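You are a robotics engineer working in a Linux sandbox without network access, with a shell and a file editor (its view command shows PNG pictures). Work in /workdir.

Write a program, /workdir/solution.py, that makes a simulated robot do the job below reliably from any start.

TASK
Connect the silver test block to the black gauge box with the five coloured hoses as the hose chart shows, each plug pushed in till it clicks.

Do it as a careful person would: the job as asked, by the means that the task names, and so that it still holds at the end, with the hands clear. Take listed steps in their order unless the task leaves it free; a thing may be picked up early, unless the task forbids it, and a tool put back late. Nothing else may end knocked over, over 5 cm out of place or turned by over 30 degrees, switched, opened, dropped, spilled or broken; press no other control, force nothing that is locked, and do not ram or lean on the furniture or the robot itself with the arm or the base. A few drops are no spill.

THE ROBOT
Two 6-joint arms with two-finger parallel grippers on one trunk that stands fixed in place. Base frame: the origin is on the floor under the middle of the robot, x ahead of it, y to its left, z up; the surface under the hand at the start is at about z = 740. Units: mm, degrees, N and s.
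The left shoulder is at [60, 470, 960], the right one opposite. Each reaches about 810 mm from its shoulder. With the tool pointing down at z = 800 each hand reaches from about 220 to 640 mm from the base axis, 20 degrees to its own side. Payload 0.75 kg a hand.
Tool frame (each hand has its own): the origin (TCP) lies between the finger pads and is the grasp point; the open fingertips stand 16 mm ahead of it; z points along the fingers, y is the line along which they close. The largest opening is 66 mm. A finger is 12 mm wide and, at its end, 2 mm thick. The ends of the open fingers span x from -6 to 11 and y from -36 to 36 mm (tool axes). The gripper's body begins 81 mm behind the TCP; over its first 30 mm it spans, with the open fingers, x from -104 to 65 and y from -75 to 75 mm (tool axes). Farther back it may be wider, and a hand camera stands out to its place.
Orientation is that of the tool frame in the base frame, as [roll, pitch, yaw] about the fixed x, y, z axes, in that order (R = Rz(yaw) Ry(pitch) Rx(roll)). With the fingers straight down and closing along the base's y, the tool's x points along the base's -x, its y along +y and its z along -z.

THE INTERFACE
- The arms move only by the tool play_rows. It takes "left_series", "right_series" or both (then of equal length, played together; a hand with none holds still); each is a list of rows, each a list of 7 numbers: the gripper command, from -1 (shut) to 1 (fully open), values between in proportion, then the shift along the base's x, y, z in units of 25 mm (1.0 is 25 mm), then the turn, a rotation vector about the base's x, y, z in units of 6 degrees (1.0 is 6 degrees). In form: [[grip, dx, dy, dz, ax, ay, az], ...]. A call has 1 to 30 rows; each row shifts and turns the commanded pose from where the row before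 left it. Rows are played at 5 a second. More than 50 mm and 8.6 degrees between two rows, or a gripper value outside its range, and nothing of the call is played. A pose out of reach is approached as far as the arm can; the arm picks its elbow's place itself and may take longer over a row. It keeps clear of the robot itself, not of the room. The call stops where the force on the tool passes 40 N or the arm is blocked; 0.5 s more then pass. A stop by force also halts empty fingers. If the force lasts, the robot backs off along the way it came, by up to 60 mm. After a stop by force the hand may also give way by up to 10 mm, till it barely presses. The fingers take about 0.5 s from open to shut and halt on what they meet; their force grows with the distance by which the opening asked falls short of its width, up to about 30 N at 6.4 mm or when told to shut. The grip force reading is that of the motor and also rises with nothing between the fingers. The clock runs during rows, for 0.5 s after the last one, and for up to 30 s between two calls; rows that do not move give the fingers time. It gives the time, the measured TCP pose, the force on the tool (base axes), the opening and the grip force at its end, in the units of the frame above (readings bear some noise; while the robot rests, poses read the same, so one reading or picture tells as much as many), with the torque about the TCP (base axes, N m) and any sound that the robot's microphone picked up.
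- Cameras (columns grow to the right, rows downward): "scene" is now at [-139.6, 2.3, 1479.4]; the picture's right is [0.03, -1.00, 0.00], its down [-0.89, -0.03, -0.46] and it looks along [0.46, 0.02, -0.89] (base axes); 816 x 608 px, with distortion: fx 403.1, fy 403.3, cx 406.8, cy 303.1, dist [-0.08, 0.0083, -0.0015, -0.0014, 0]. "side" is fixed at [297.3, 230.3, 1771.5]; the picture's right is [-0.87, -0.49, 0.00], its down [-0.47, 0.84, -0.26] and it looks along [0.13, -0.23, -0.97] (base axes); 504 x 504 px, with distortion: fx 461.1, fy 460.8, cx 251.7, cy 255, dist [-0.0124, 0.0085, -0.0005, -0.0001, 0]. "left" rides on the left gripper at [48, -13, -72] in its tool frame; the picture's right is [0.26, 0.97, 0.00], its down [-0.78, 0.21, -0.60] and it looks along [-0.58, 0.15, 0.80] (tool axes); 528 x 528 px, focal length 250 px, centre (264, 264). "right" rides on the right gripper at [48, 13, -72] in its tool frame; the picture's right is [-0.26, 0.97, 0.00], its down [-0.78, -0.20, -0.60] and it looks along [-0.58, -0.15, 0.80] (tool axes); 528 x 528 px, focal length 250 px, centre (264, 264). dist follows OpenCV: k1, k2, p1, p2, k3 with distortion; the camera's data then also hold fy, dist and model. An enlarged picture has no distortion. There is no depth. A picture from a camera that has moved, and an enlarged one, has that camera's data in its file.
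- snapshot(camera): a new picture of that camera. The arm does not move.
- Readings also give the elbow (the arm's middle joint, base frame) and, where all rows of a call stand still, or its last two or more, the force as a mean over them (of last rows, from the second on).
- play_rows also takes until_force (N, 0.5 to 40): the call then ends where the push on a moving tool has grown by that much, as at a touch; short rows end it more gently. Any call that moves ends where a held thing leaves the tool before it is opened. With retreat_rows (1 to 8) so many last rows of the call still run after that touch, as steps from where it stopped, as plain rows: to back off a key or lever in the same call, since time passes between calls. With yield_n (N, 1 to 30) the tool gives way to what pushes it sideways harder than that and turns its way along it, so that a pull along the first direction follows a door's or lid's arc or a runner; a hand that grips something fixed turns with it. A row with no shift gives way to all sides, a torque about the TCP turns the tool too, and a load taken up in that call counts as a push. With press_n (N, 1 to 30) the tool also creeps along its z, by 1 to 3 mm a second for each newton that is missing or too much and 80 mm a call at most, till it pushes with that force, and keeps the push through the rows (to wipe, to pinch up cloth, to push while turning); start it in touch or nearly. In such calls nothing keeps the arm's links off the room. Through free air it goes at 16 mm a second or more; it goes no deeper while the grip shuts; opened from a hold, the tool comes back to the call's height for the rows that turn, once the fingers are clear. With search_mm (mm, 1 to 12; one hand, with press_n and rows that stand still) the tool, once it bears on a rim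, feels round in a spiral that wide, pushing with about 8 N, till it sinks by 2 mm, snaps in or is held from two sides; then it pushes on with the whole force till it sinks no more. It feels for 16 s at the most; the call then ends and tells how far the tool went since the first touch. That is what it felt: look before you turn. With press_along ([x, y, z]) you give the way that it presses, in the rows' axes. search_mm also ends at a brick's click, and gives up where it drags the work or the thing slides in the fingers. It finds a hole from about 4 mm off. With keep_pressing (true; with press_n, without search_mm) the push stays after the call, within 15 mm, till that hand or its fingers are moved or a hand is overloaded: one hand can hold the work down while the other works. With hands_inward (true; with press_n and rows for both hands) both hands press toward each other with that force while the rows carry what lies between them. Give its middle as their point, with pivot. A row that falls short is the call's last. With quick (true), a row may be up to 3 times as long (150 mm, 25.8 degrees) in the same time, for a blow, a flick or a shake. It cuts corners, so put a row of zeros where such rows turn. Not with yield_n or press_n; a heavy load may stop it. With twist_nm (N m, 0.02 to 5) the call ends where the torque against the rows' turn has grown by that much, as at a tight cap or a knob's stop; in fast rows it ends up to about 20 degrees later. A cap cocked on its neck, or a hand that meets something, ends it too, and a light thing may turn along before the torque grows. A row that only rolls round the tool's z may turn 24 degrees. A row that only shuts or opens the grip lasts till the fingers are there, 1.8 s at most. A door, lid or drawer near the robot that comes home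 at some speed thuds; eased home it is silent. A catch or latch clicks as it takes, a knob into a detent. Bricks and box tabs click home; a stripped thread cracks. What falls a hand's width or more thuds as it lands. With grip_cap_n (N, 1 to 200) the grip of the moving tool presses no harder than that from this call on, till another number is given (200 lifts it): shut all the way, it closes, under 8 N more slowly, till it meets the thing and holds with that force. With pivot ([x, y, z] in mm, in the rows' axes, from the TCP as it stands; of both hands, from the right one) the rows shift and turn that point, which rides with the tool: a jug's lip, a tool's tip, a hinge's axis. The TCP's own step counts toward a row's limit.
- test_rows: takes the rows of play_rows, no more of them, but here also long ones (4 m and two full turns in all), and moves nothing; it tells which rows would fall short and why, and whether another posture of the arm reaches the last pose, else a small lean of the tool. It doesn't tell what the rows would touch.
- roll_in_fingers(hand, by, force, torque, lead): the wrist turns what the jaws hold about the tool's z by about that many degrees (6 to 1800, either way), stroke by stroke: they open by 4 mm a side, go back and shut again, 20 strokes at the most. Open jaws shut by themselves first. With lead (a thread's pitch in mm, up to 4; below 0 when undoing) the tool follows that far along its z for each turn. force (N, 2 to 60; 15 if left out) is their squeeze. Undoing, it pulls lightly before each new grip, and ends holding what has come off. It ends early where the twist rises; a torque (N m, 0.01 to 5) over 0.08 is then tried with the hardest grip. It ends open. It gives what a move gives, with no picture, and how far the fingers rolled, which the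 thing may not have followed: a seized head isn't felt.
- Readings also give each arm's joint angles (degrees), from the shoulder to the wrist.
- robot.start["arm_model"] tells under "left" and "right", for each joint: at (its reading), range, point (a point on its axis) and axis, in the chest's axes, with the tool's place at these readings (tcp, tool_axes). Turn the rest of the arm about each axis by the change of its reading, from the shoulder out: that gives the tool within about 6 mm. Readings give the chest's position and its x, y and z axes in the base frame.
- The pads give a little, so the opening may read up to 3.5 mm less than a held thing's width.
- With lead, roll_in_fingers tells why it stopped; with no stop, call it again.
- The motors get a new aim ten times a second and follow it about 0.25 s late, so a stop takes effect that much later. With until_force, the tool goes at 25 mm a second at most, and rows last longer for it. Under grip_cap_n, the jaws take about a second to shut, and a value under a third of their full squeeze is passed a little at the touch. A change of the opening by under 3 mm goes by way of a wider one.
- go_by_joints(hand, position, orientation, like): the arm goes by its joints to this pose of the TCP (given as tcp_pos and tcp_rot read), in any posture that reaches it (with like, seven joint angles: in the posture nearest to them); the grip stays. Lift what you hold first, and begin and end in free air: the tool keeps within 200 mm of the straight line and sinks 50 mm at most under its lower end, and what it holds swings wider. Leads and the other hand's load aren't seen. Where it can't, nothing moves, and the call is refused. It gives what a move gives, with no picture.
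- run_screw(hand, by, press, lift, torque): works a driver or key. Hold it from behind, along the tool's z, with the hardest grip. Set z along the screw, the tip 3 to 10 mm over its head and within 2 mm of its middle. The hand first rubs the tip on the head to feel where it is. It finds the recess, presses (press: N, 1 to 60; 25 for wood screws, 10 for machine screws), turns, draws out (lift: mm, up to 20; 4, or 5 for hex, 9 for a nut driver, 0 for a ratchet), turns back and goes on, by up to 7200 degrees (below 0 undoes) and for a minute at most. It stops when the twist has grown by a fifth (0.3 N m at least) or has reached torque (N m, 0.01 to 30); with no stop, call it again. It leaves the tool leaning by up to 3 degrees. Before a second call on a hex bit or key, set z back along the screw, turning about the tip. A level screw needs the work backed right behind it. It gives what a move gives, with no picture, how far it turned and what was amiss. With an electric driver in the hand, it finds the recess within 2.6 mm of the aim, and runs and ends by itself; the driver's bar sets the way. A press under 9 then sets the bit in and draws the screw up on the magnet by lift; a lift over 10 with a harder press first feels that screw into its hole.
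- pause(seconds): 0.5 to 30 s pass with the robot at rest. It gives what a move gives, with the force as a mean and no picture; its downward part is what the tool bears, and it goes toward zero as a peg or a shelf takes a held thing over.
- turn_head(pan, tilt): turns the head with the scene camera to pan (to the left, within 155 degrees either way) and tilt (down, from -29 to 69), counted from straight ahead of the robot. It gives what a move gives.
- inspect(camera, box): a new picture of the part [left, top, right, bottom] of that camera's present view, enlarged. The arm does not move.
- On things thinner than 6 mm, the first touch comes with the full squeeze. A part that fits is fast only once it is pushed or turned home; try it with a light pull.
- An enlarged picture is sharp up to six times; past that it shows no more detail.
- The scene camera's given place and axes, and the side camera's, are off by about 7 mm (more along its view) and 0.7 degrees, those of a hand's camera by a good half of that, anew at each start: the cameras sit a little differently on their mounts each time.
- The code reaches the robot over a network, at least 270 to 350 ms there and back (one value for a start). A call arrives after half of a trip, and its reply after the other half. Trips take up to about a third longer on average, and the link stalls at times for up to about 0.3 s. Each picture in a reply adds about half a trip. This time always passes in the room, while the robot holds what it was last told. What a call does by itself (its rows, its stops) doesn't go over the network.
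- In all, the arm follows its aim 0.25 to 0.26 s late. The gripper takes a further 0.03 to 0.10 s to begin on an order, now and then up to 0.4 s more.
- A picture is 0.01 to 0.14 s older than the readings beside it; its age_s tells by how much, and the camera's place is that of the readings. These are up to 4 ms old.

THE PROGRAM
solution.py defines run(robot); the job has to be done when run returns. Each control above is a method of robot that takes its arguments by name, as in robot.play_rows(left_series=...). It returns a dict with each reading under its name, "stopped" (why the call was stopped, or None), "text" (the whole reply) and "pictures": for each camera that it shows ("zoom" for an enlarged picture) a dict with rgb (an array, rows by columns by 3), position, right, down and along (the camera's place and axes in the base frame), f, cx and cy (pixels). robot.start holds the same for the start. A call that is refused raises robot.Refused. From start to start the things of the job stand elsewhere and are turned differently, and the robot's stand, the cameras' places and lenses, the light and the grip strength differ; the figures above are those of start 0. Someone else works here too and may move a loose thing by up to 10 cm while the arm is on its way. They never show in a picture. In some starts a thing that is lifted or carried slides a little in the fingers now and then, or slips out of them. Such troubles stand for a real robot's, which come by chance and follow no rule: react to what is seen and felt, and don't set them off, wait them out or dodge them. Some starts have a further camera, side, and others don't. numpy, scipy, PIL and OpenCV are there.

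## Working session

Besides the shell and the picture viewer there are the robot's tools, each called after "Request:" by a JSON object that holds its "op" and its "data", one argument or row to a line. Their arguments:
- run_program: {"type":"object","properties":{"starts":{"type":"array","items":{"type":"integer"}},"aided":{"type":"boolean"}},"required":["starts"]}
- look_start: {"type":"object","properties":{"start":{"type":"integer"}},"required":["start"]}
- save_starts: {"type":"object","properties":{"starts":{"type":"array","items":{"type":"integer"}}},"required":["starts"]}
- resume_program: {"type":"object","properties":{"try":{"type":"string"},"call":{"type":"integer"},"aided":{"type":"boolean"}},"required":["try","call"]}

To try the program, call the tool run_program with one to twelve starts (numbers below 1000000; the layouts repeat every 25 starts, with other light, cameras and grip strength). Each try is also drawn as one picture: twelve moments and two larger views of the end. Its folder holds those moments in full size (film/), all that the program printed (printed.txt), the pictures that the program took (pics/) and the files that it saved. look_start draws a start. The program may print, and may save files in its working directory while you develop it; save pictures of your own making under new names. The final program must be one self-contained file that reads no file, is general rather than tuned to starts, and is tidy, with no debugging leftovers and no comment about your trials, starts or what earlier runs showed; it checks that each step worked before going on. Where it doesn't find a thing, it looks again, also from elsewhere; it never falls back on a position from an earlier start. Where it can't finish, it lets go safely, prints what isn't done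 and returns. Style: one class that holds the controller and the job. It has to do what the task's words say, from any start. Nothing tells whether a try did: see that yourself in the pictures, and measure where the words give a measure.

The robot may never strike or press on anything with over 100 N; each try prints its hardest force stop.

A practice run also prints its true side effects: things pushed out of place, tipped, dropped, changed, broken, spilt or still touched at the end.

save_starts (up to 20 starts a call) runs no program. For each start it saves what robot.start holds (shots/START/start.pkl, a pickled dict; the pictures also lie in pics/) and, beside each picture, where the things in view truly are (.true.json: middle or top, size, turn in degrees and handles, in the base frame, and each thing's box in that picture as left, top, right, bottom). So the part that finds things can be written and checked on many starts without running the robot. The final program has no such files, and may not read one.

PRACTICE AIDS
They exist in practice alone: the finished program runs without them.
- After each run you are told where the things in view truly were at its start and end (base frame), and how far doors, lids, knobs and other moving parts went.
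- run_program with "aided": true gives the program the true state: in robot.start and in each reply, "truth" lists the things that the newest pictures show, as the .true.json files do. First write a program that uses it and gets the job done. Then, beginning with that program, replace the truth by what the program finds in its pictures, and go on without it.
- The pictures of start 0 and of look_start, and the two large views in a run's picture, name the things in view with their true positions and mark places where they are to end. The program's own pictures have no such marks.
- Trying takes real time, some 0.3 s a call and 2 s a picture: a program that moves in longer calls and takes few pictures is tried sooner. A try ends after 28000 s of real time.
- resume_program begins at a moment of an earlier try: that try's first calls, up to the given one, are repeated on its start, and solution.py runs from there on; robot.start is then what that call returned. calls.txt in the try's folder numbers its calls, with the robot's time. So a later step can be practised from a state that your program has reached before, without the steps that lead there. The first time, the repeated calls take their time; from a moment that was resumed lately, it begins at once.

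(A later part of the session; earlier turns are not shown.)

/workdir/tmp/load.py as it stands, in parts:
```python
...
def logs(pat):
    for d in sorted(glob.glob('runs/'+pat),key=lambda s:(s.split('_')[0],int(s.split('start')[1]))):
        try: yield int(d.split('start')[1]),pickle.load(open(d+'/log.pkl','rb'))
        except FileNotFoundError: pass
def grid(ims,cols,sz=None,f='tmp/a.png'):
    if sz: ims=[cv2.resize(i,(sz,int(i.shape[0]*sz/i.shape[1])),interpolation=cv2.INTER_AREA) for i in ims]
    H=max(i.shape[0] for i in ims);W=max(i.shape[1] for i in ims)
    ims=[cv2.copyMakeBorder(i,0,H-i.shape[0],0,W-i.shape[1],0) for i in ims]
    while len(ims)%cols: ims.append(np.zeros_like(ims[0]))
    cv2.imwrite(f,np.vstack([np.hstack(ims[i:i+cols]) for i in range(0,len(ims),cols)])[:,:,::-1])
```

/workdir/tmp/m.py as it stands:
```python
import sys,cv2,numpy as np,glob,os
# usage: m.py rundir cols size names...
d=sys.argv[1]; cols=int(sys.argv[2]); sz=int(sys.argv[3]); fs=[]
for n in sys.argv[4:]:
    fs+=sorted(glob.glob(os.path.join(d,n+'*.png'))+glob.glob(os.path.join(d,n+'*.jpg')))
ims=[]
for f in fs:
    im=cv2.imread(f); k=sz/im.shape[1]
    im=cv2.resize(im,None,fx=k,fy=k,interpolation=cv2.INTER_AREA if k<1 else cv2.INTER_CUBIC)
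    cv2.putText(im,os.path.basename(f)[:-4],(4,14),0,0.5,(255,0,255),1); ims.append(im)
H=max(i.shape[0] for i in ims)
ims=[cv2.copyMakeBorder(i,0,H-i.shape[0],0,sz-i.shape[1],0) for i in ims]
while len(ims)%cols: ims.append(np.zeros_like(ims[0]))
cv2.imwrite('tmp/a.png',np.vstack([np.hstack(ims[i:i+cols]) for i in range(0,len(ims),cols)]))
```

```bash
cd /workdir; cat runs/010_start0/dbg.txt | cut -c1-200;  python3 tmp/m.py runs/010_start0/pics 4 450 "*zoom"
```

```text
      TRUTH [([487.0, 123.0, 775.0], 90), ([478.0, -250.0, 770.0], 88), ([569.0, 182.0, 773.0], 0)]
      TRUTH [([487.0, 123.0, 775.0], 90), ([478.0, -250.0, 770.0], 88), ([569.0, 182.0, 773.0], 0)]
      TRUTH [([487.0, 123.0, 775.0], 90), ([478.0, -250.0, 770.0], 88), ([569.0, 182.0, 773.0], 0)]
      TRUTH [([487.0, 123.0, 775.0], 90), ([478.0, -250.0, 770.0], 88), ([569.0, 182.0, 773.0], 0)]
go 57.8 None []
    left meas [500.7, 123.0, 780.5] [179.9, 0.2, -173.1] F [-14.4, 10.0, 1.0] 13.9 30.3
      err left [-0.77  0.52 -0.2 ] mid [ 0.07  0.32 -2.32 -0.    1.94 -0.16]
      TRUTH [([497.0, 124.0, 774.0], 90), ([478.0, -250.0, 770.0], 88), ([569.0, 182.0, 773.0], 0)]
go 60.2 None []
    left meas [505.3, 125.3, 781.8] [179.9, 0.1, -173.1] F [-11.2, 8.4, 1.1] 13.9 30.1
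      err left [ 0.58 -1.05 -1.5 ] mid [ 0.07  0.74 -2.87  0.15  2.06 -0.11]
      TRUTH [([502.0, 126.0, 775.0], 90), ([478.0, -250.0, 771.0], 88), ([569.0, 182.0, 773.0], 0)]
go 62.7 None []
    left meas [509.4, 125.1, 779.7] [180.0, -0.2, -173.0] F [-14.1, 10.9, 1.7] 13.9 30.1
      err left [ 0.45 -0.36  0.6 ] mid [ 0.12  0.71 -2.92 -0.    2.   -0.01]
      TRUTH [([506.0, 126.0, 773.0], 90), ([479.0, -250.0, 771.0], 88), ([569.0, 182.0, 773.0], 0)]
go 64.9 None []
    left meas [512.0, 124.6, 779.7] [179.9, -0.2, -173.0] F [-14.2, 10.9, 1.5] 13.9 30.0
      err left [0.83 0.5  0.6 ] mid [ 0.05  0.55 -2.72 -0.07  1.75 -0.06]
      TRUTH [([509.0, 125.0, 773.0], 90), ([479.0, -250.0, 771.0], 88), ([569.0, 182.0, 773.0], 0)]
go 67.2 None []
    left meas [514.9, 125.3, 780.5] [179.9, -0.3, -173.0] F [-1.9, 0.1, 2.5] 13.9 29.8
      err left [ 0.91  0.17 -0.2 ] mid [ 0.03  0.46 -2.5  -0.22  1.33 -0.03]
      TRUTH [([511.0, 126.0, 774.0], 90), ([479.0, -250.0, 772.0], 88), ([569.0, 182.0, 773.0], 0)]
go 69.5 None []
    left meas [515.1, 125.0, 780.2] [180.0, -0.5, -173.5] F [-13.0, 7.5, 2.5] 13.9 29.7
      err left [3.68 0.83 0.1 ] mid [-0.14  0.79 -3.19 -0.58  1.33  0.4 ]
      TRUTH [([511.0, 126.0, 774.0], 90), ([479.0, -250.0, 772.0], 88), ([569.0, 182.0, 773.0], 0)]
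go 72.1 None []
    left meas [516.0, 123.3, 780.5] [179.7, -0.7, -174.0] F [-31.0, 18.3, 7.4] 13.8 29.4
      err left [ 5.76  2.9  -0.2 ] mid [-0.62  0.92 -3.41 -0.84  0.7   0.99]
      TRUTH [([512.0, 124.0, 774.0], 89), ([478.0, -250.0, 773.0], 88), ([569.0, 182.0, 773.0], 0)]
go 74.2 stopped in row 4 (left hand): the force on the tool passed its limit at 40 N (the readings are from after the stop); the commanded pose is now the measured one ['stops so far: 1, the hardest a
    left meas [516.2, 122.4, 780.6] [179.7, -0.7, -174.1] F [6.0, -4.2, 1.1] 13.9 29.7
      err left [ 8.54  4.17 -0.3 ] mid [-1.37  1.52 -4.55 -1.11  0.53  1.42]
      TRUTH [([512.0, 123.0, 774.0], 89), ([478.0, -250.0, 773.0], 88), ([569.0, 181.0, 773.0], 0)]
go 77.5 None ['stops so far: 1, the hardest at 40 N']
    left meas [517.4, 121.7, 782.4] [179.5, -1.2, -174.3] F [-3.1, -3.2, 9.3] 13.8 30.4
      err left [10.32  5.23 -2.1 ] mid [-2.25  1.98 -5.08 -1.58 -0.63  1.96]
      TRUTH [([513.0, 122.0, 776.0], 90), ([478.0, -250.0, 773.0], 88), ([569.0, 181.0, 773.0], 0)]
```

View /workdir/tmp/a.png

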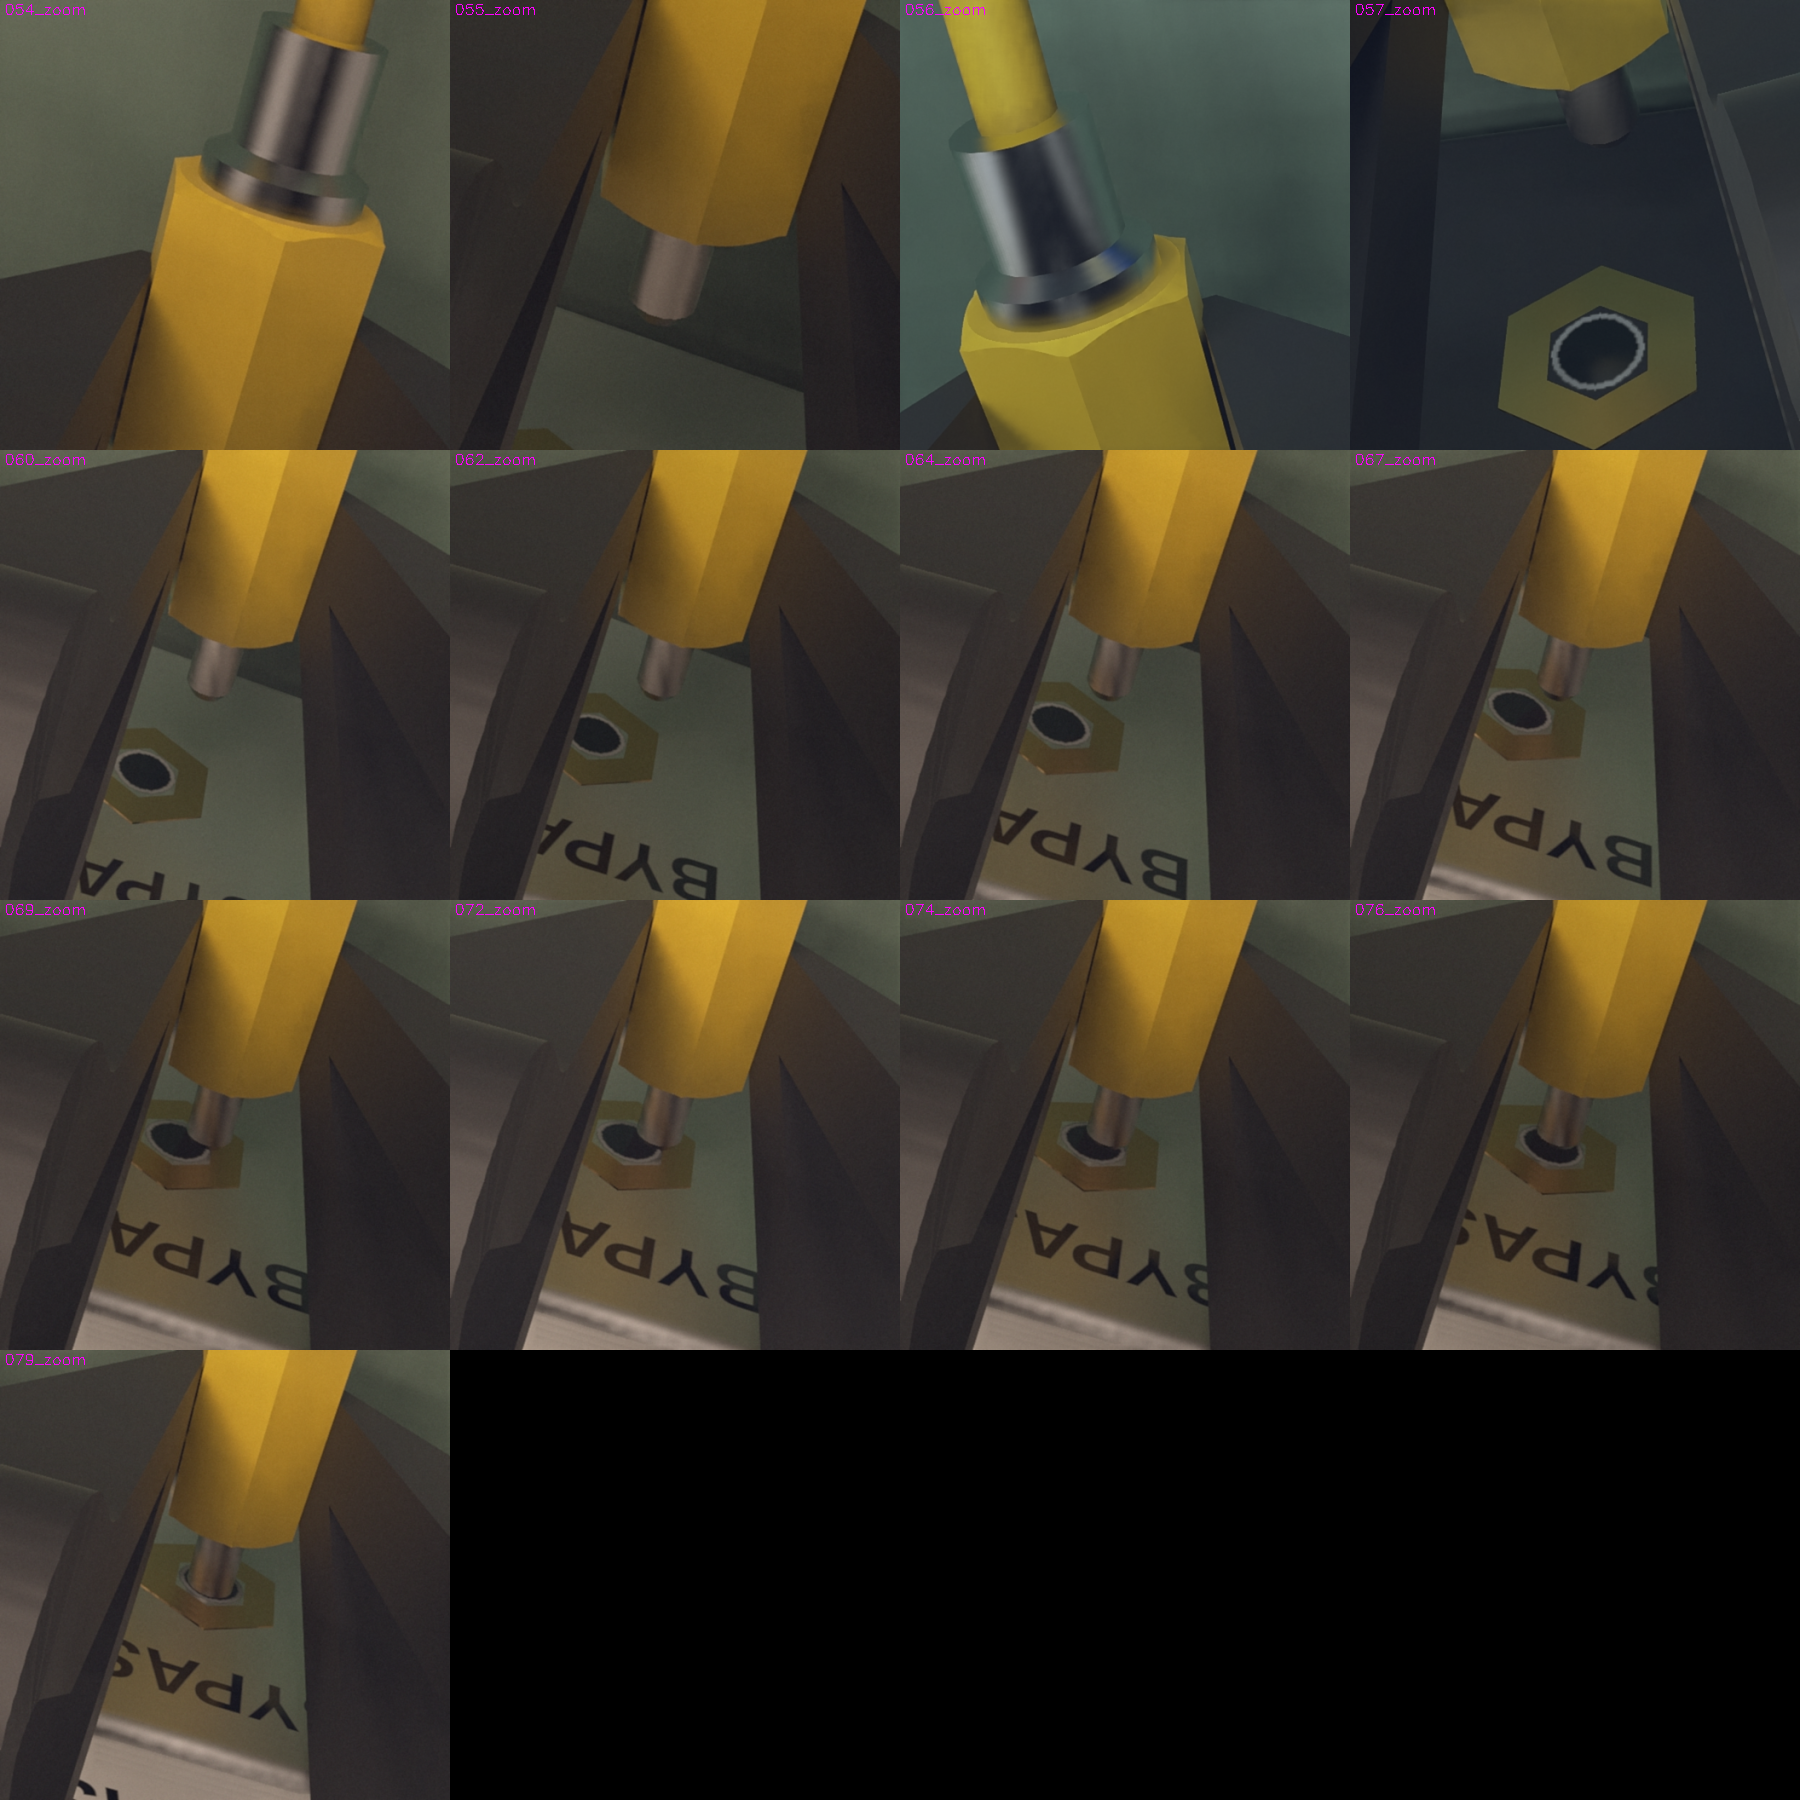

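```bash
cd /workdir; cat > tmp/vis.py <<'E'
import numpy as np, cv2
from scipy.spatial.transform import Rotation as Rot
from scipy import ndimage
np.set_printoptions(precision=2,suppress=True,linewidth=200)
class View:
    def __init__(s,p):
        s.rgb=p['rgb'].astype(np.float32); s.pos=np.array(p['position'],float)
        s.R=Rot.from_matrix(np.array([p['right'],p['down'],p['along']]).T).as_matrix()
        s.f=p['f']; s.c=np.array([p['cx'],p['cy']])
    def project(s,P):
        v=(P-s.pos)@s.R
        return v[...,:2]/v[...,2:]*s.f+s.c
    def sample(s,u,img=None):
        u=u.astype(np.float32)
        return cv2.remap(s.rgb if img is None else img,u[...,0],u[...,1],cv2.INTER_LINEAR,borderMode=cv2.BORDER_REPLICATE)
    def ray(s,u):
        d=s.R@np.r_[(np.array(u)-s.c)/s.f,1]; return d/np.linalg.norm(d)
def plug_edges(eye,L=14.,a=7.5,r0=7.1,k=0.58):
    """x: towards pin"""
    P=[];T=[];K=[]
    rc=a/np.cos(np.pi/6)
    ang=np.pi/3*np.arange(6)
    n=np.c_[0*ang,np.cos(ang),np.sin(ang)]; t=np.c_[0*ang,-np.sin(ang),np.cos(ang)]
    vis=n@eye>a
    X=np.array([1.,0,0])
    for i in range(6):
        j=(i+1)%6
        if vis[i] or vis[j]:
            for x in np.linspace(-12,12,21):
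                P.append(a*n[i]+t[i]*rc/2+X*x);T.append(X);K.append(0 if vis[i] and vis[j] else 1)
        if vis[i]:
            for sg in(1,-1):
                for w in np.linspace(-3.6,3.6,9):
                    rho=np.hypot(a,w)
                    P.append(a*n[i]+t[i]*w+X*sg*(L-(rho-r0)*k));T.append(t[i]-X*sg*k*w/rho);K.append(2 if sg>0 else 3)
    return np.array(P),np.array(T),np.array(K)
def draw(v,P,col=(255,0,255),im=None,k=1):
    if im is None: im=cv2.resize(np.clip(v.rgb,0,255).astype('uint8'),None,fx=k,fy=k,interpolation=cv2.INTER_CUBIC)
    for u in v.project(P): cv2.circle(im,tuple(np.round(((u+.5)*k-.5)*8).astype(int)),10,col,-1,cv2.LINE_AA,3)
    return im
E
python3 - <<'E'
import sys; sys.path.insert(0,'tmp')
from vis import *; from load import *
L=pickle.load(open('runs/010_start0/log.pkl','rb'))
P=[l for l in L if l[0]=='pic']
for l in P[:5]: print(l[2]['f'],l[2]['cx'],l[2]['cy'])
g=lambda l:np.clip((l[2]['rgb']/255.)**0.7*255,0,255).astype('uint8')
grid([cv2.resize(g(P[0])[150:350,180:480],None,fx=3,fy=3,interpolation=cv2.INTER_CUBIC),cv2.resize(g(P[1])[200:400,130:430],None,fx=3,fy=3,interpolation=cv2.INTER_CUBIC),cv2.resize(g(P[2])[250:450,60:360],None,fx=3,fy=3,interpolation=cv2.INTER_CUBIC),cv2.resize(g(P[-1])[180:380,120:420],None,fx=3,fy=3,interpolation=cv2.INTER_CUBIC)],2)
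E
```

```text
1499.9 264.0 684.0
1499.9 324.0 324.0
1499.9 324.0 684.0
1499.9 264.0 24.0
999.9 296.0 256.0
```

View /workdir/tmp/a.png

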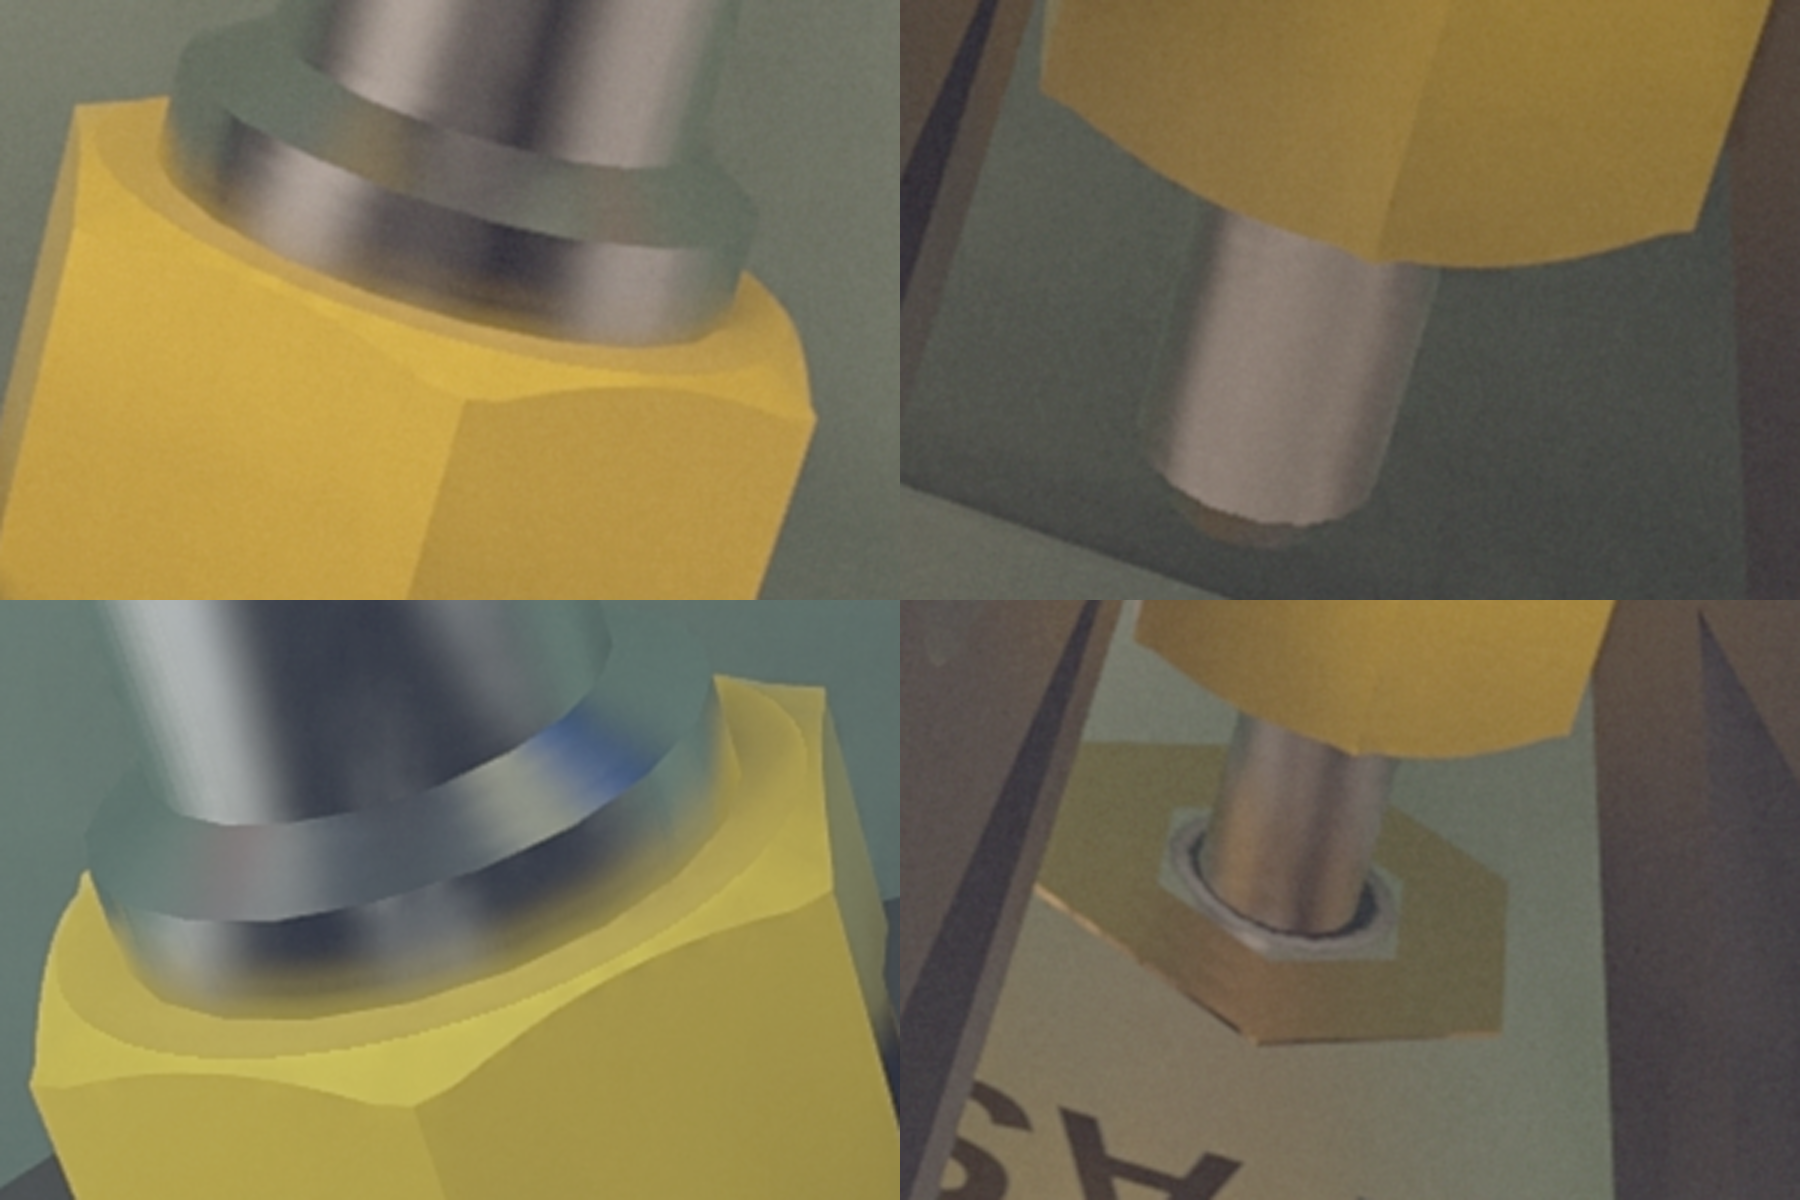

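```bash
cd /workdir; cat >> tmp/vis.py <<'E'
def search(v,P,T,span,score):
    u=v.project(P); t=v.project(P+0.1*T)-u; t/=np.linalg.norm(t,axis=1)[:,None]
    n=np.c_[-t[:,1],t[:,0]]
    s=np.arange(-span-3,span+4.)
    g=u[:,None]+s[None,:,None]*n[:,None]
    prof=sum(v.sample(g+k*t[:,None]) for k in(-3,-1.5,0,1.5,3))/5
    D=ndimage.gaussian_filter1d(prof,1.0,axis=1,order=1,mode='nearest')
    G=np.linalg.norm(D,axis=2)
    S=score(prof,G)
    peak=(G>=np.roll(G,1,1))&(G>=np.roll(G,-1,1)); peak[:,:3]=False; peak[:,-3:]=False
    S=S*peak*(1-0.5*(s/(span+1))**2)
    j=np.clip(S.argmax(1),1,len(s)-2); i=np.arange(len(P))
    a,b,c=G[i,j-1],G[i,j],G[i,j+1]
    off=s[j]+np.clip(0.5*(a-c)/np.minimum(a-2*b+c,-1e-6),-.5,.5)
    h,w=v.rgb.shape[:2]
    ins=(u[:,0]>3)&(u[:,1]>3)&(u[:,0]<w-4)&(u[:,1]<h-4)
    return u+off[:,None]*n,n,np.clip(S[i,j],0,1)*ins
def plain(prof,G): return G/(G+2.5)
def fit(v,model,p,R,sig,spans=(14,8,4,3),score=plain):
    p0,R0=p.copy(),R.copy()
    for span in spans:
        P,T,K=model(R.T@(v.pos-p))
        q,n,w=search(v,P@R.T+p,T@R.T,span,score)
        for it in range(5):
            def res(d): return ((v.project(P@(R@Rot.from_rotvec(d[3:]).as_matrix()).T+p+R0@d[:3])-q)*n).sum(1)
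            r=res(np.zeros(6)); J=np.array([(res(e*1e-4)-r)/1e-4 for e in np.eye(6)]).T
            c=max(0.4,span/6)
            W=w/(1+(r/c)**2)/c**2*0.3
            d0=np.r_[R0.T@(p-p0),Rot.from_matrix(R0.T@R).as_rotvec()]
            H=J.T@(J*W[:,None])+np.diag(1/sig**2)
            d=-np.linalg.solve(H,J.T@(W*r)+d0/sig**2)
            p=p+R0@d[:3];R=R@Rot.from_rotvec(d[3:]).as_matrix()
    r=res(np.zeros(6))
    return p,R,float(np.mean(w*(abs(r)<1))),dict(P=P,K=K,r=r,w=w,q=q,n=n,sd=np.sqrt(np.diag(np.linalg.inv(H))))
def pose(r,h):
    return np.array(r[h+'_tcp_pos'],float), Rot.from_euler('xyz',r[h+'_tcp_rot'],degrees=True).as_matrix()
def tool_view(p,h):
    """view in nominal tool frame"""
    v=View(p); s=-1 if h=='left' else 1
    v.pos=np.array([48,13*s,-72.])
    v.R=Rot.from_matrix(np.array([[-.26*s,.97,0],[-.78,-.205*s,-.6],[-.58,-.15*s,.8]]).T).as_matrix()
    return v
E
cat > tmp/f1.py <<'E'
import sys; sys.path.insert(0,'tmp')
from vis import *; from load import *
import itertools,time
ims=[];out=[]
sig=np.r_[5,3,5,np.radians([4,12,3])]
for s,L in logs('007*'):
    P=[l for l in L if l[0]=='pic']
    for l in P[8:10]:
        h=l[1]; gap=l[3][h+'_finger_gap']
        if gap<10: continue
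        v=tool_view(l[2],h); best=None
        for x,y,z in itertools.product((-3,3),(-3,0,3),(4,9)):
            R=np.diag([-1.,1,-1])@Rot.from_euler('x',0 if gap<15 else 30,degrees=True).as_matrix()
            f=fit(v,plug_edges,np.array([x,y,z],float),R,sig,spans=(20,14,8,4,3))
            if best is None or f[2]>best[2]: best=f
        p,R,q,d=best
        print(s,h,gap,p,Rot.from_matrix(np.diag([-1.,1,-1])@R).as_euler('xyz',degrees=True),round(q,2),d['sd'][:3],np.degrees(d['sd'][3:]))
        ims.append(draw(v,d['P']@R.T+p)[:400,90:440]); out.append((l[2],h,p,R,q))
grid(ims,6,300); pickle.dump(out,open('tmp/f1.pkl','wb'))
E
time python3 tmp/f1.py
```

```text
25 left 15.8 [ 3.47 -0.34 11.68] [26.13 13.88  0.74] 0.35 [0.23 0.13 0.32] [0.41 0.35 0.18]
25 right 15.8 [5.4  1.25 5.93] [32.58  4.13  3.27] 0.23 [0.27 0.21 0.29] [0.52 0.46 0.47]
26 left 13.9 [1.74 2.41 2.43] [ 1.57  1.83 -0.35] 0.59 [0.15 0.04 0.18] [0.25 0.3  0.13]
26 right 13.9 [3.5  3.48 9.38] [-3.96  3.04 -0.6 ] 0.73 [0.16 0.05 0.22] [0.39 0.34 0.14]
27 left 14.1 [-4.    0.21  5.18] [ 5.22 -6.26 -2.04] 0.5 [0.34 0.04 0.39] [0.26 0.67 0.12]
27 right 14.1 [-4.79  0.04  5.84] [-4.7   0.87  1.09] 0.5 [0.25 0.03 0.29] [0.28 0.45 0.11]
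28 left 13.9 [6.04 0.21 5.27] [ 4.32  1.22 -0.42] 0.56 [0.13 0.03 0.17] [0.27 0.35 0.12]
28 right 13.8 [ 3.44  2.41 10.04] [-1.93  9.04 -0.66] 0.4 [0.22 0.03 0.3 ] [0.28 0.45 0.16]
29 left 14.1 [-5.62 -2.19  7.14] [ 4.63 -0.05 -3.65] 0.43 [0.34 0.03 0.38] [0.32 0.72 0.12]
29 right 14.1 [-2.62 -1.12  1.99] [-6.35 -1.96  2.1 ] 0.39 [0.42 0.05 0.46] [0.31 0.92 0.14]
30 left 14.1 [-1.7  -1.43 10.19] [-0.36  4.95  1.27] 0.67 [0.19 0.03 0.24] [0.26 0.32 0.13]
30 right 14.1 [ 2.56 -1.3  10.94] [-0.48  2.98  0.61] 0.52 [0.17 0.05 0.23] [0.32 0.38 0.16]
31 left 13.9 [-2.39 -1.07  2.45] [ 4.75  1.04 -1.9 ] 0.5 [0.3  0.03 0.34] [0.27 0.55 0.12]
32 left 15.8 [ 0.02 -1.79 13.06] [31.3  -5.72 -1.4 ] 0.37 [0.19 0.11 0.25] [0.34 0.65 0.33]
32 right 15.8 [3.23 2.99 8.73] [33.59 -4.9   0.69] 0.37 [0.22 0.2  0.25] [0.32 0.46 0.38]
33 left 13.9 [-2.48  0.48 14.75] [  4.59 -18.64  -2.5 ] 0.43 [0.29 0.04 0.36] [0.31 1.26 0.15]
33 right 13.9 [5.24 0.1  7.35] [-0.9   4.88 -1.03] 0.64 [0.15 0.04 0.21] [0.24 0.31 0.12]
34 left 13.8 [ 2.19 -2.23 10.57] [-0.66  2.15  1.88] 0.54 [0.17 0.04 0.23] [0.31 0.37 0.14]
34 right 13.8 [3.96 2.7  8.03] [-0.02  4.11 -1.17] 0.56 [0.16 0.03 0.21] [0.29 0.33 0.13]
35 left 14.0 [ 1.14 -3.73 12.66] [ 1.55  2.11 -0.58] 0.44 [0.24 0.03 0.34] [0.3  0.5  0.14]
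35 right 14.0 [-1.79  2.34  9.78] [-1.78  5.75  1.74] 0.51 [0.23 0.04 0.3 ] [0.27 0.37 0.15]
36 left 13.9 [-5.04 -1.43  5.22] [ 4.54 -2.97 -2.61] 0.46 [0.32 0.03 0.36] [0.29 0.64 0.13]
36 right 14.9 [3.51 2.82 8.48] [-1.97  6.46 -0.07] 0.32 [0.28 0.04 0.4 ] [0.34 0.52 0.2 ]
real	0m5.136s
user	0m4.968s
sys	0m0.265s
```

View /workdir/tmp/a.png

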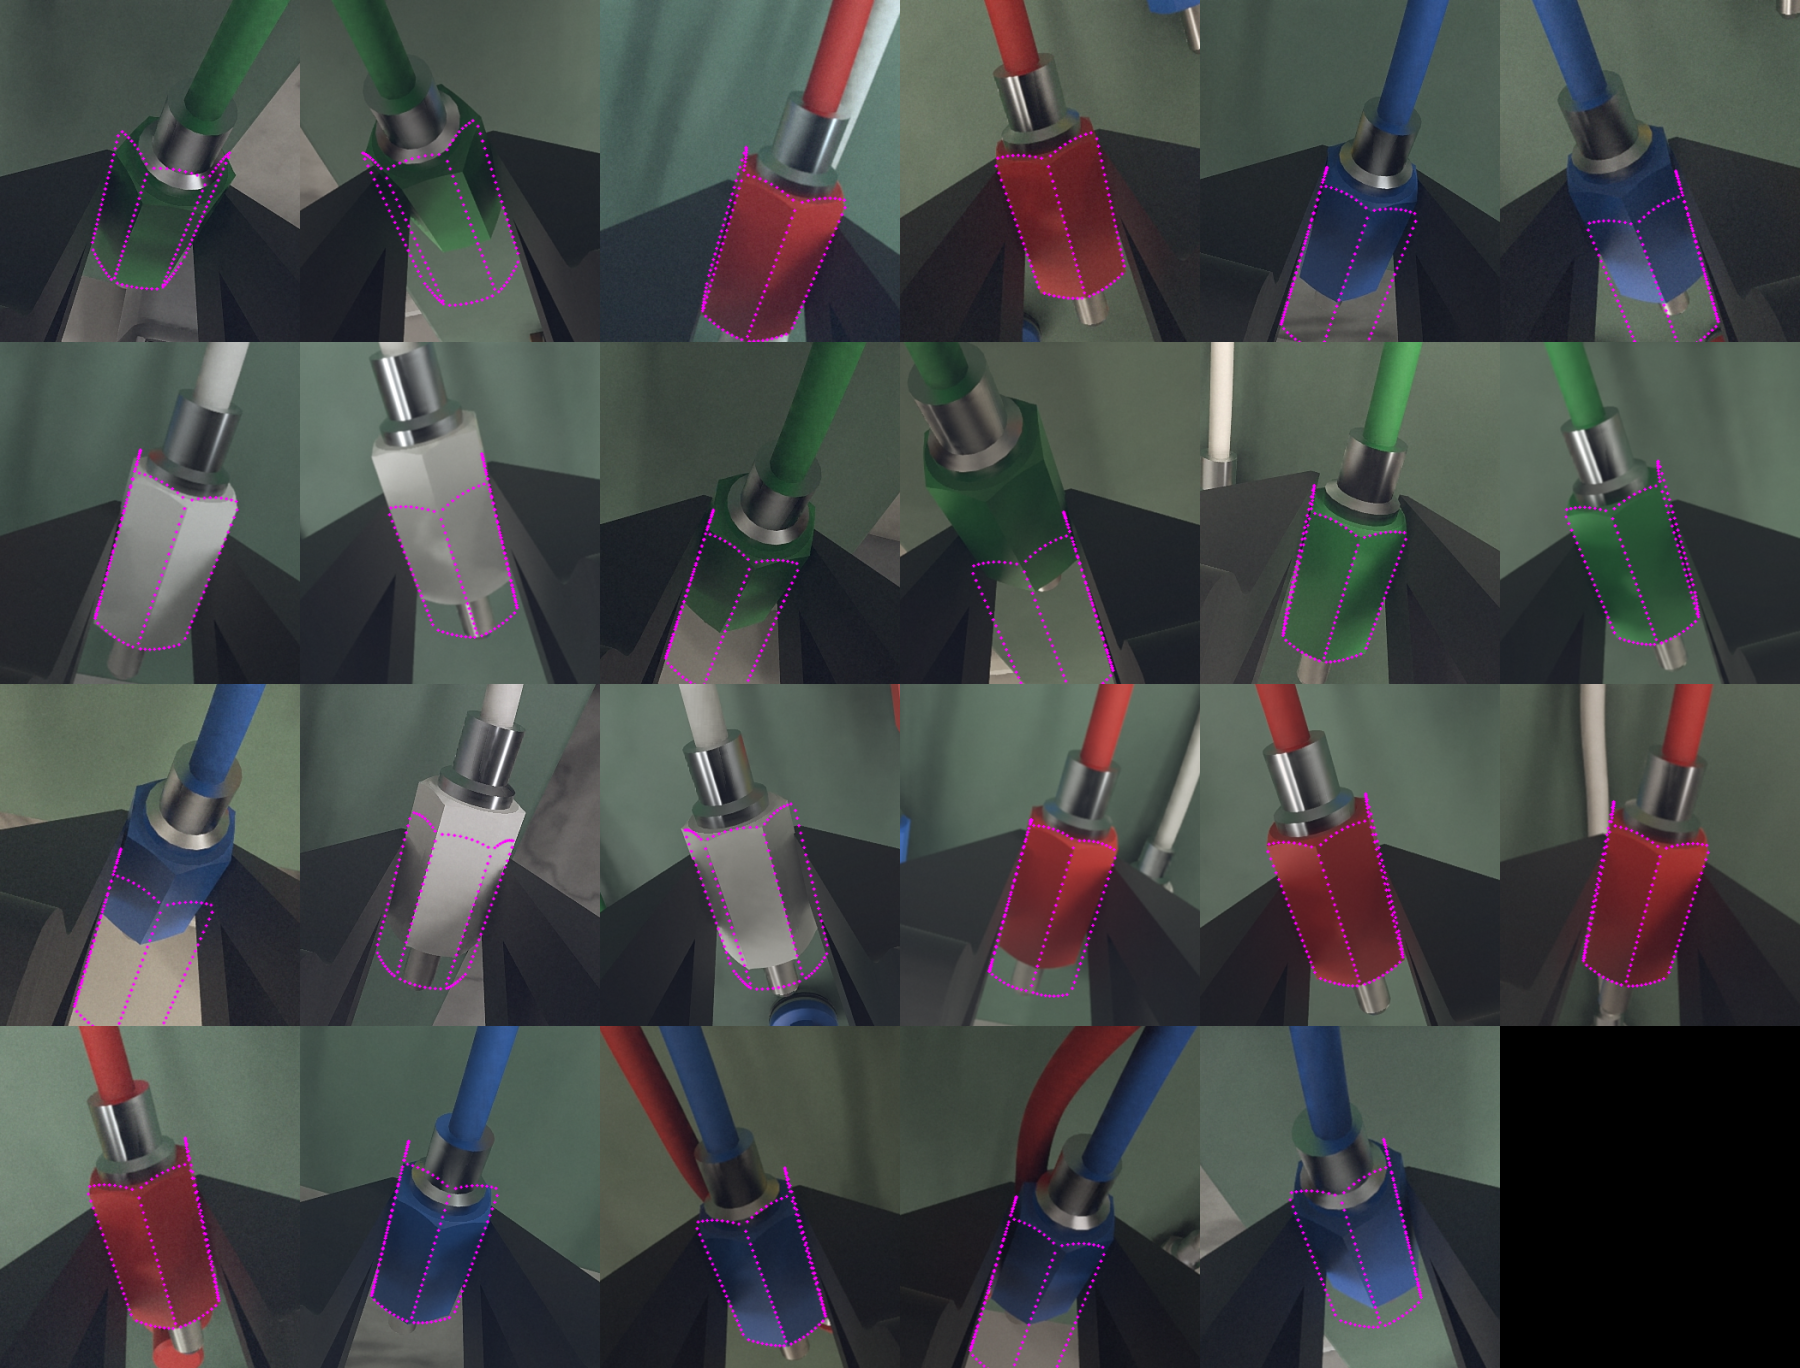

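```bash
cd /workdir; cat > tmp/f2.py <<'E'
import sys; sys.path.insert(0,'tmp')
from vis import *; from load import *
def feats(rgb):
    l=np.log(cv2.GaussianBlur(rgb.astype(np.float32),(0,0),1.0)+8)
    return np.dstack([l[...,0]-l[...,1],l[...,2]-l[...,1],l.max(2)])
def mat(F):
    f=F.reshape(-1,3);m=(f[:,0]+f[:,1]<-0.2)&(f[:,0]<-0.03)&(f[:,1]<-0.03)&(f[:,2]>3.8)
    f=f[m];c=np.median(f,0)
    for i in range(3): c=np.median(f[np.linalg.norm(f[:,:2]-c[:2],axis=1)<0.08],0)
    return c
ims=[]
for s,L in logs('007*'):
    P=[l for l in L if l[0]=='pic']
    for l,w in zip(P[8:10],P[6:8]):
        if l[3][l[1]+'_finger_gap']<10: continue
        c=mat(feats(w[2]['rgb'])); F=feats(l[2]['rgb'])-c
        lab=np.dstack([np.full(F.shape[:2],65.),(F[...,0]-.3*F[...,1]-.08)*170,-(F[...,1]-.06-.2*F[...,0])*140]).astype(np.float32)
        ims.append((np.clip(cv2.cvtColor(lab,cv2.COLOR_Lab2RGB),0,1)*255).astype('uint8')[:400,90:440])
grid(ims,8,220)
E
python3 tmp/f2.py
```

```text
(no output)
```

View /workdir/tmp/a.png

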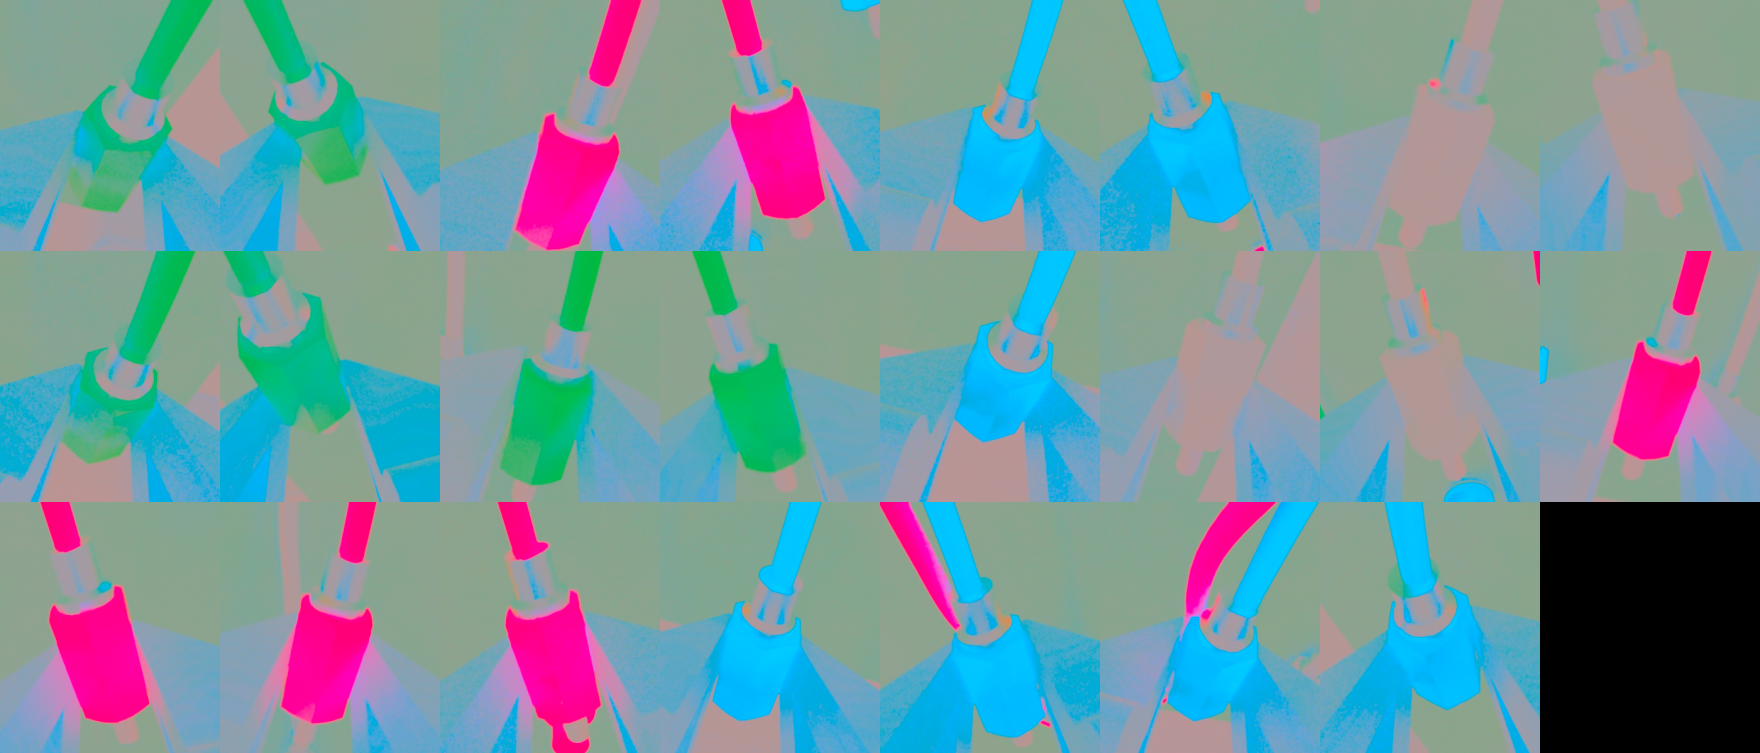

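```bash
cd /workdir; cat > tmp/f2.py <<'E'
import sys; sys.path.insert(0,'tmp')
from vis import *; from load import *
for s,L in logs('007*'):
    P=[l for l in L if l[0]=='pic']
    o=[]
    for k in (0,1,4,6,8,5,7,9):
        g=cv2.GaussianBlur(P[k][2]['rgb'].astype(np.float32),(0,0),1.5).reshape(-1,3)
        b=g.sum(1); o.append(g[b<=np.percentile(b,0.3)].mean(0).round().astype(int).tolist())
    print(s,*o)
E
python3 tmp/f2.py
```

```text
25 [29, 29, 35] [39, 38, 41] [22, 24, 34] [18, 22, 33] [21, 28, 37] [26, 28, 38] [19, 22, 33] [20, 24, 34]
26 [33, 34, 42] [44, 45, 50] [21, 27, 40] [25, 33, 47] [28, 33, 47] [20, 21, 29] [18, 20, 27] [24, 26, 34]
27 [30, 31, 38] [39, 42, 46] [21, 24, 33] [18, 21, 32] [22, 26, 35] [27, 29, 37] [20, 22, 31] [26, 28, 37]
28 [31, 34, 42] [40, 45, 51] [24, 27, 37] [21, 24, 33] [24, 27, 35] [31, 34, 43] [29, 33, 43] [28, 31, 40]
29 [29, 31, 39] [39, 41, 46] [18, 21, 30] [16, 19, 29] [21, 25, 33] [31, 33, 41] [22, 25, 35] [23, 25, 35]
30 [29, 32, 39] [41, 44, 49] [28, 30, 38] [28, 29, 38] [31, 39, 41] [30, 32, 40] [24, 26, 35] [28, 31, 38]
31 [32, 33, 40] [40, 42, 46] [25, 27, 35] [22, 24, 33] [30, 32, 40] [33, 34, 42] [29, 32, 41] [21, 24, 37]
32 [30, 32, 41] [41, 44, 50] [29, 31, 43] [27, 30, 41] [27, 29, 40] [23, 26, 37] [21, 24, 34] [24, 26, 36]
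33 [29, 30, 37] [41, 43, 48] [26, 28, 36] [28, 30, 38] [35, 32, 40] [28, 29, 36] [21, 23, 31] [26, 27, 34]
34 [31, 32, 40] [43, 46, 50] [23, 25, 34] [23, 24, 33] [26, 27, 34] [28, 31, 42] [28, 32, 43] [27, 30, 41]
35 [30, 29, 36] [40, 39, 42] [22, 26, 38] [24, 29, 42] [25, 29, 41] [22, 23, 31] [20, 21, 29] [21, 21, 29]
36 [32, 35, 43] [41, 45, 51] [21, 22, 30] [17, 19, 27] [17, 18, 26] [24, 27, 36] [18, 21, 31] [21, 24, 35]
```

```bash
cd /workdir; cat > tmp/f2.py <<'E'
import sys; sys.path.insert(0,'tmp')
from vis import *; from load import *
def feats(rgb):
    l=np.log(np.maximum(cv2.GaussianBlur(rgb.astype(np.float32),(0,0),1.0)-[0,2,11],8)).astype(np.float32)
    return np.dstack([l[...,0]-l[...,1],l[...,2]-l[...,1],l.max(2)])
def mat(F):
    f=F.reshape(-1,3);m=(f[:,0]+f[:,1]<-0.25)&(f[:,0]<-0.02)&(f[:,1]<-0.1)&(f[:,2]>3.8)
    f=f[m];c=np.median(f,0)
    for i in range(3): c=np.median(f[np.linalg.norm(f[:,:2]-c[:2],axis=1)<0.08],0)
    return c
if __name__=='__main__':
  ims=[];Hs=np.zeros((300,300));Hh=np.zeros((300,300));Hp=np.zeros((300,300))
  for s,L in logs('007*'):
    P=[l for l in L if l[0]=='pic']
    o=[]
    for l in P[1:3]:
        F=feats(l[2]['rgb']);c=mat(F);f=(F-c).reshape(-1,3);Hs+=np.histogram2d(f[:,1],f[:,0],300,[[-1.5,1.5],[-1.2,1.8]])[0];o.append(c)
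    for l,w in zip(P[8:10],P[6:8]):
        F=feats(w[2]['rgb']);c=mat(F);f=(F-c).reshape(-1,3);Hh+=np.histogram2d(f[:,1],f[:,0],300,[[-1.5,1.5],[-1.2,1.8]])[0];o.append(c)
        if l[3][l[1]+'_finger_gap']<10: continue
        F=feats(l[2]['rgb'])-c;f=F.reshape(-1,3);Hp+=np.histogram2d(f[:,1],f[:,0],300,[[-1.5,1.5],[-1.2,1.8]])[0]
        lab=np.dstack([np.full(F.shape[:2],65.),(F[...,0]-.3*F[...,1]-.08)*120,-(F[...,1]-.1-.2*F[...,0])*100]).astype(np.float32)
        ims.append((np.clip(cv2.cvtColor(lab,cv2.COLOR_Lab2RGB),0,1)*255).astype('uint8')[:400,90:440])
    print(s,*o)
  grid(ims,8,220);top=cv2.imread('tmp/a.png');ims=[]
  for H in Hs,Hh,Hp:
    im=cv2.applyColorMap(np.clip(np.log1p(H)*28,0,255).astype('uint8'),cv2.COLORMAP_JET)
    im=cv2.resize(im,(586,586));k=586/3
    for v in np.arange(-1,1.6,.5):
        cv2.line(im,(int((v+1.2)*k),0),(int((v+1.2)*k),750),(255,255,255));cv2.line(im,(0,int((v+1.5)*k)),(750,int((v+1.5)*k)),(255,255,255))
        cv2.putText(im,str(v),(int((v+1.2)*k),12),0,.5,(255,255,255));cv2.putText(im,str(v),(0,int((v+1.5)*k)),0,.5,(255,255,255))
    ims.append(im)
  cv2.imwrite('tmp/a.png',np.vstack([top[:,:1758],np.hstack(ims)]))
E
python3 tmp/f2.py
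```

```text
25 [-0.07 -0.29  4.54] [-0.07 -0.29  4.54] [-0.13 -0.23  4.45] [-0.11 -0.23  4.47]
26 [-0.12 -0.27  4.83] [-0.12 -0.27  4.79] [-0.24 -0.17  4.91] [-0.08 -0.3   4.49]
27 [-0.14 -0.26  4.61] [-0.14 -0.27  4.58] [-0.16 -0.24  4.47] [-0.1  -0.26  4.51]
28 [-0.18 -0.19  4.73] [-0.18 -0.19  4.73] [-0.17 -0.2   4.62] [-0.15 -0.19  4.78]
29 [-0.11 -0.28  4.59] [-0.11 -0.28  4.6 ] [-0.13 -0.28  4.37] [-0.08 -0.28  4.58]
30 [-0.18 -0.25  4.66] [-0.18 -0.25  4.67] [-0.1  -0.25  4.8 ] [-0.14 -0.24  4.76]
31 [-0.14 -0.26  4.77] [-0.14 -0.26  4.72] [-0.1  -0.29  4.64] [-0.09 -0.28  4.83]
32 [-0.14 -0.22  4.7 ] [-0.14 -0.22  4.68] [-0.13 -0.17  4.79] [-0.14 -0.21  4.57]
33 [-0.16 -0.24  4.67] [-0.16 -0.24  4.67] [-0.16 -0.23  4.89] [-0.13 -0.24  4.6 ]
34 [-0.12 -0.24  4.68] [-0.12 -0.24  4.69] [-0.09 -0.26  4.59] [-0.13 -0.21  4.84]
35 [-0.07 -0.32  4.56] [-0.06 -0.32  4.55] [-0.17 -0.22  4.66] [-0.06 -0.31  4.4 ]
36 [-0.16 -0.21  4.77] [-0.16 -0.21  4.74] [-0.11 -0.27  4.51] [-0.13 -0.22  4.59]
```

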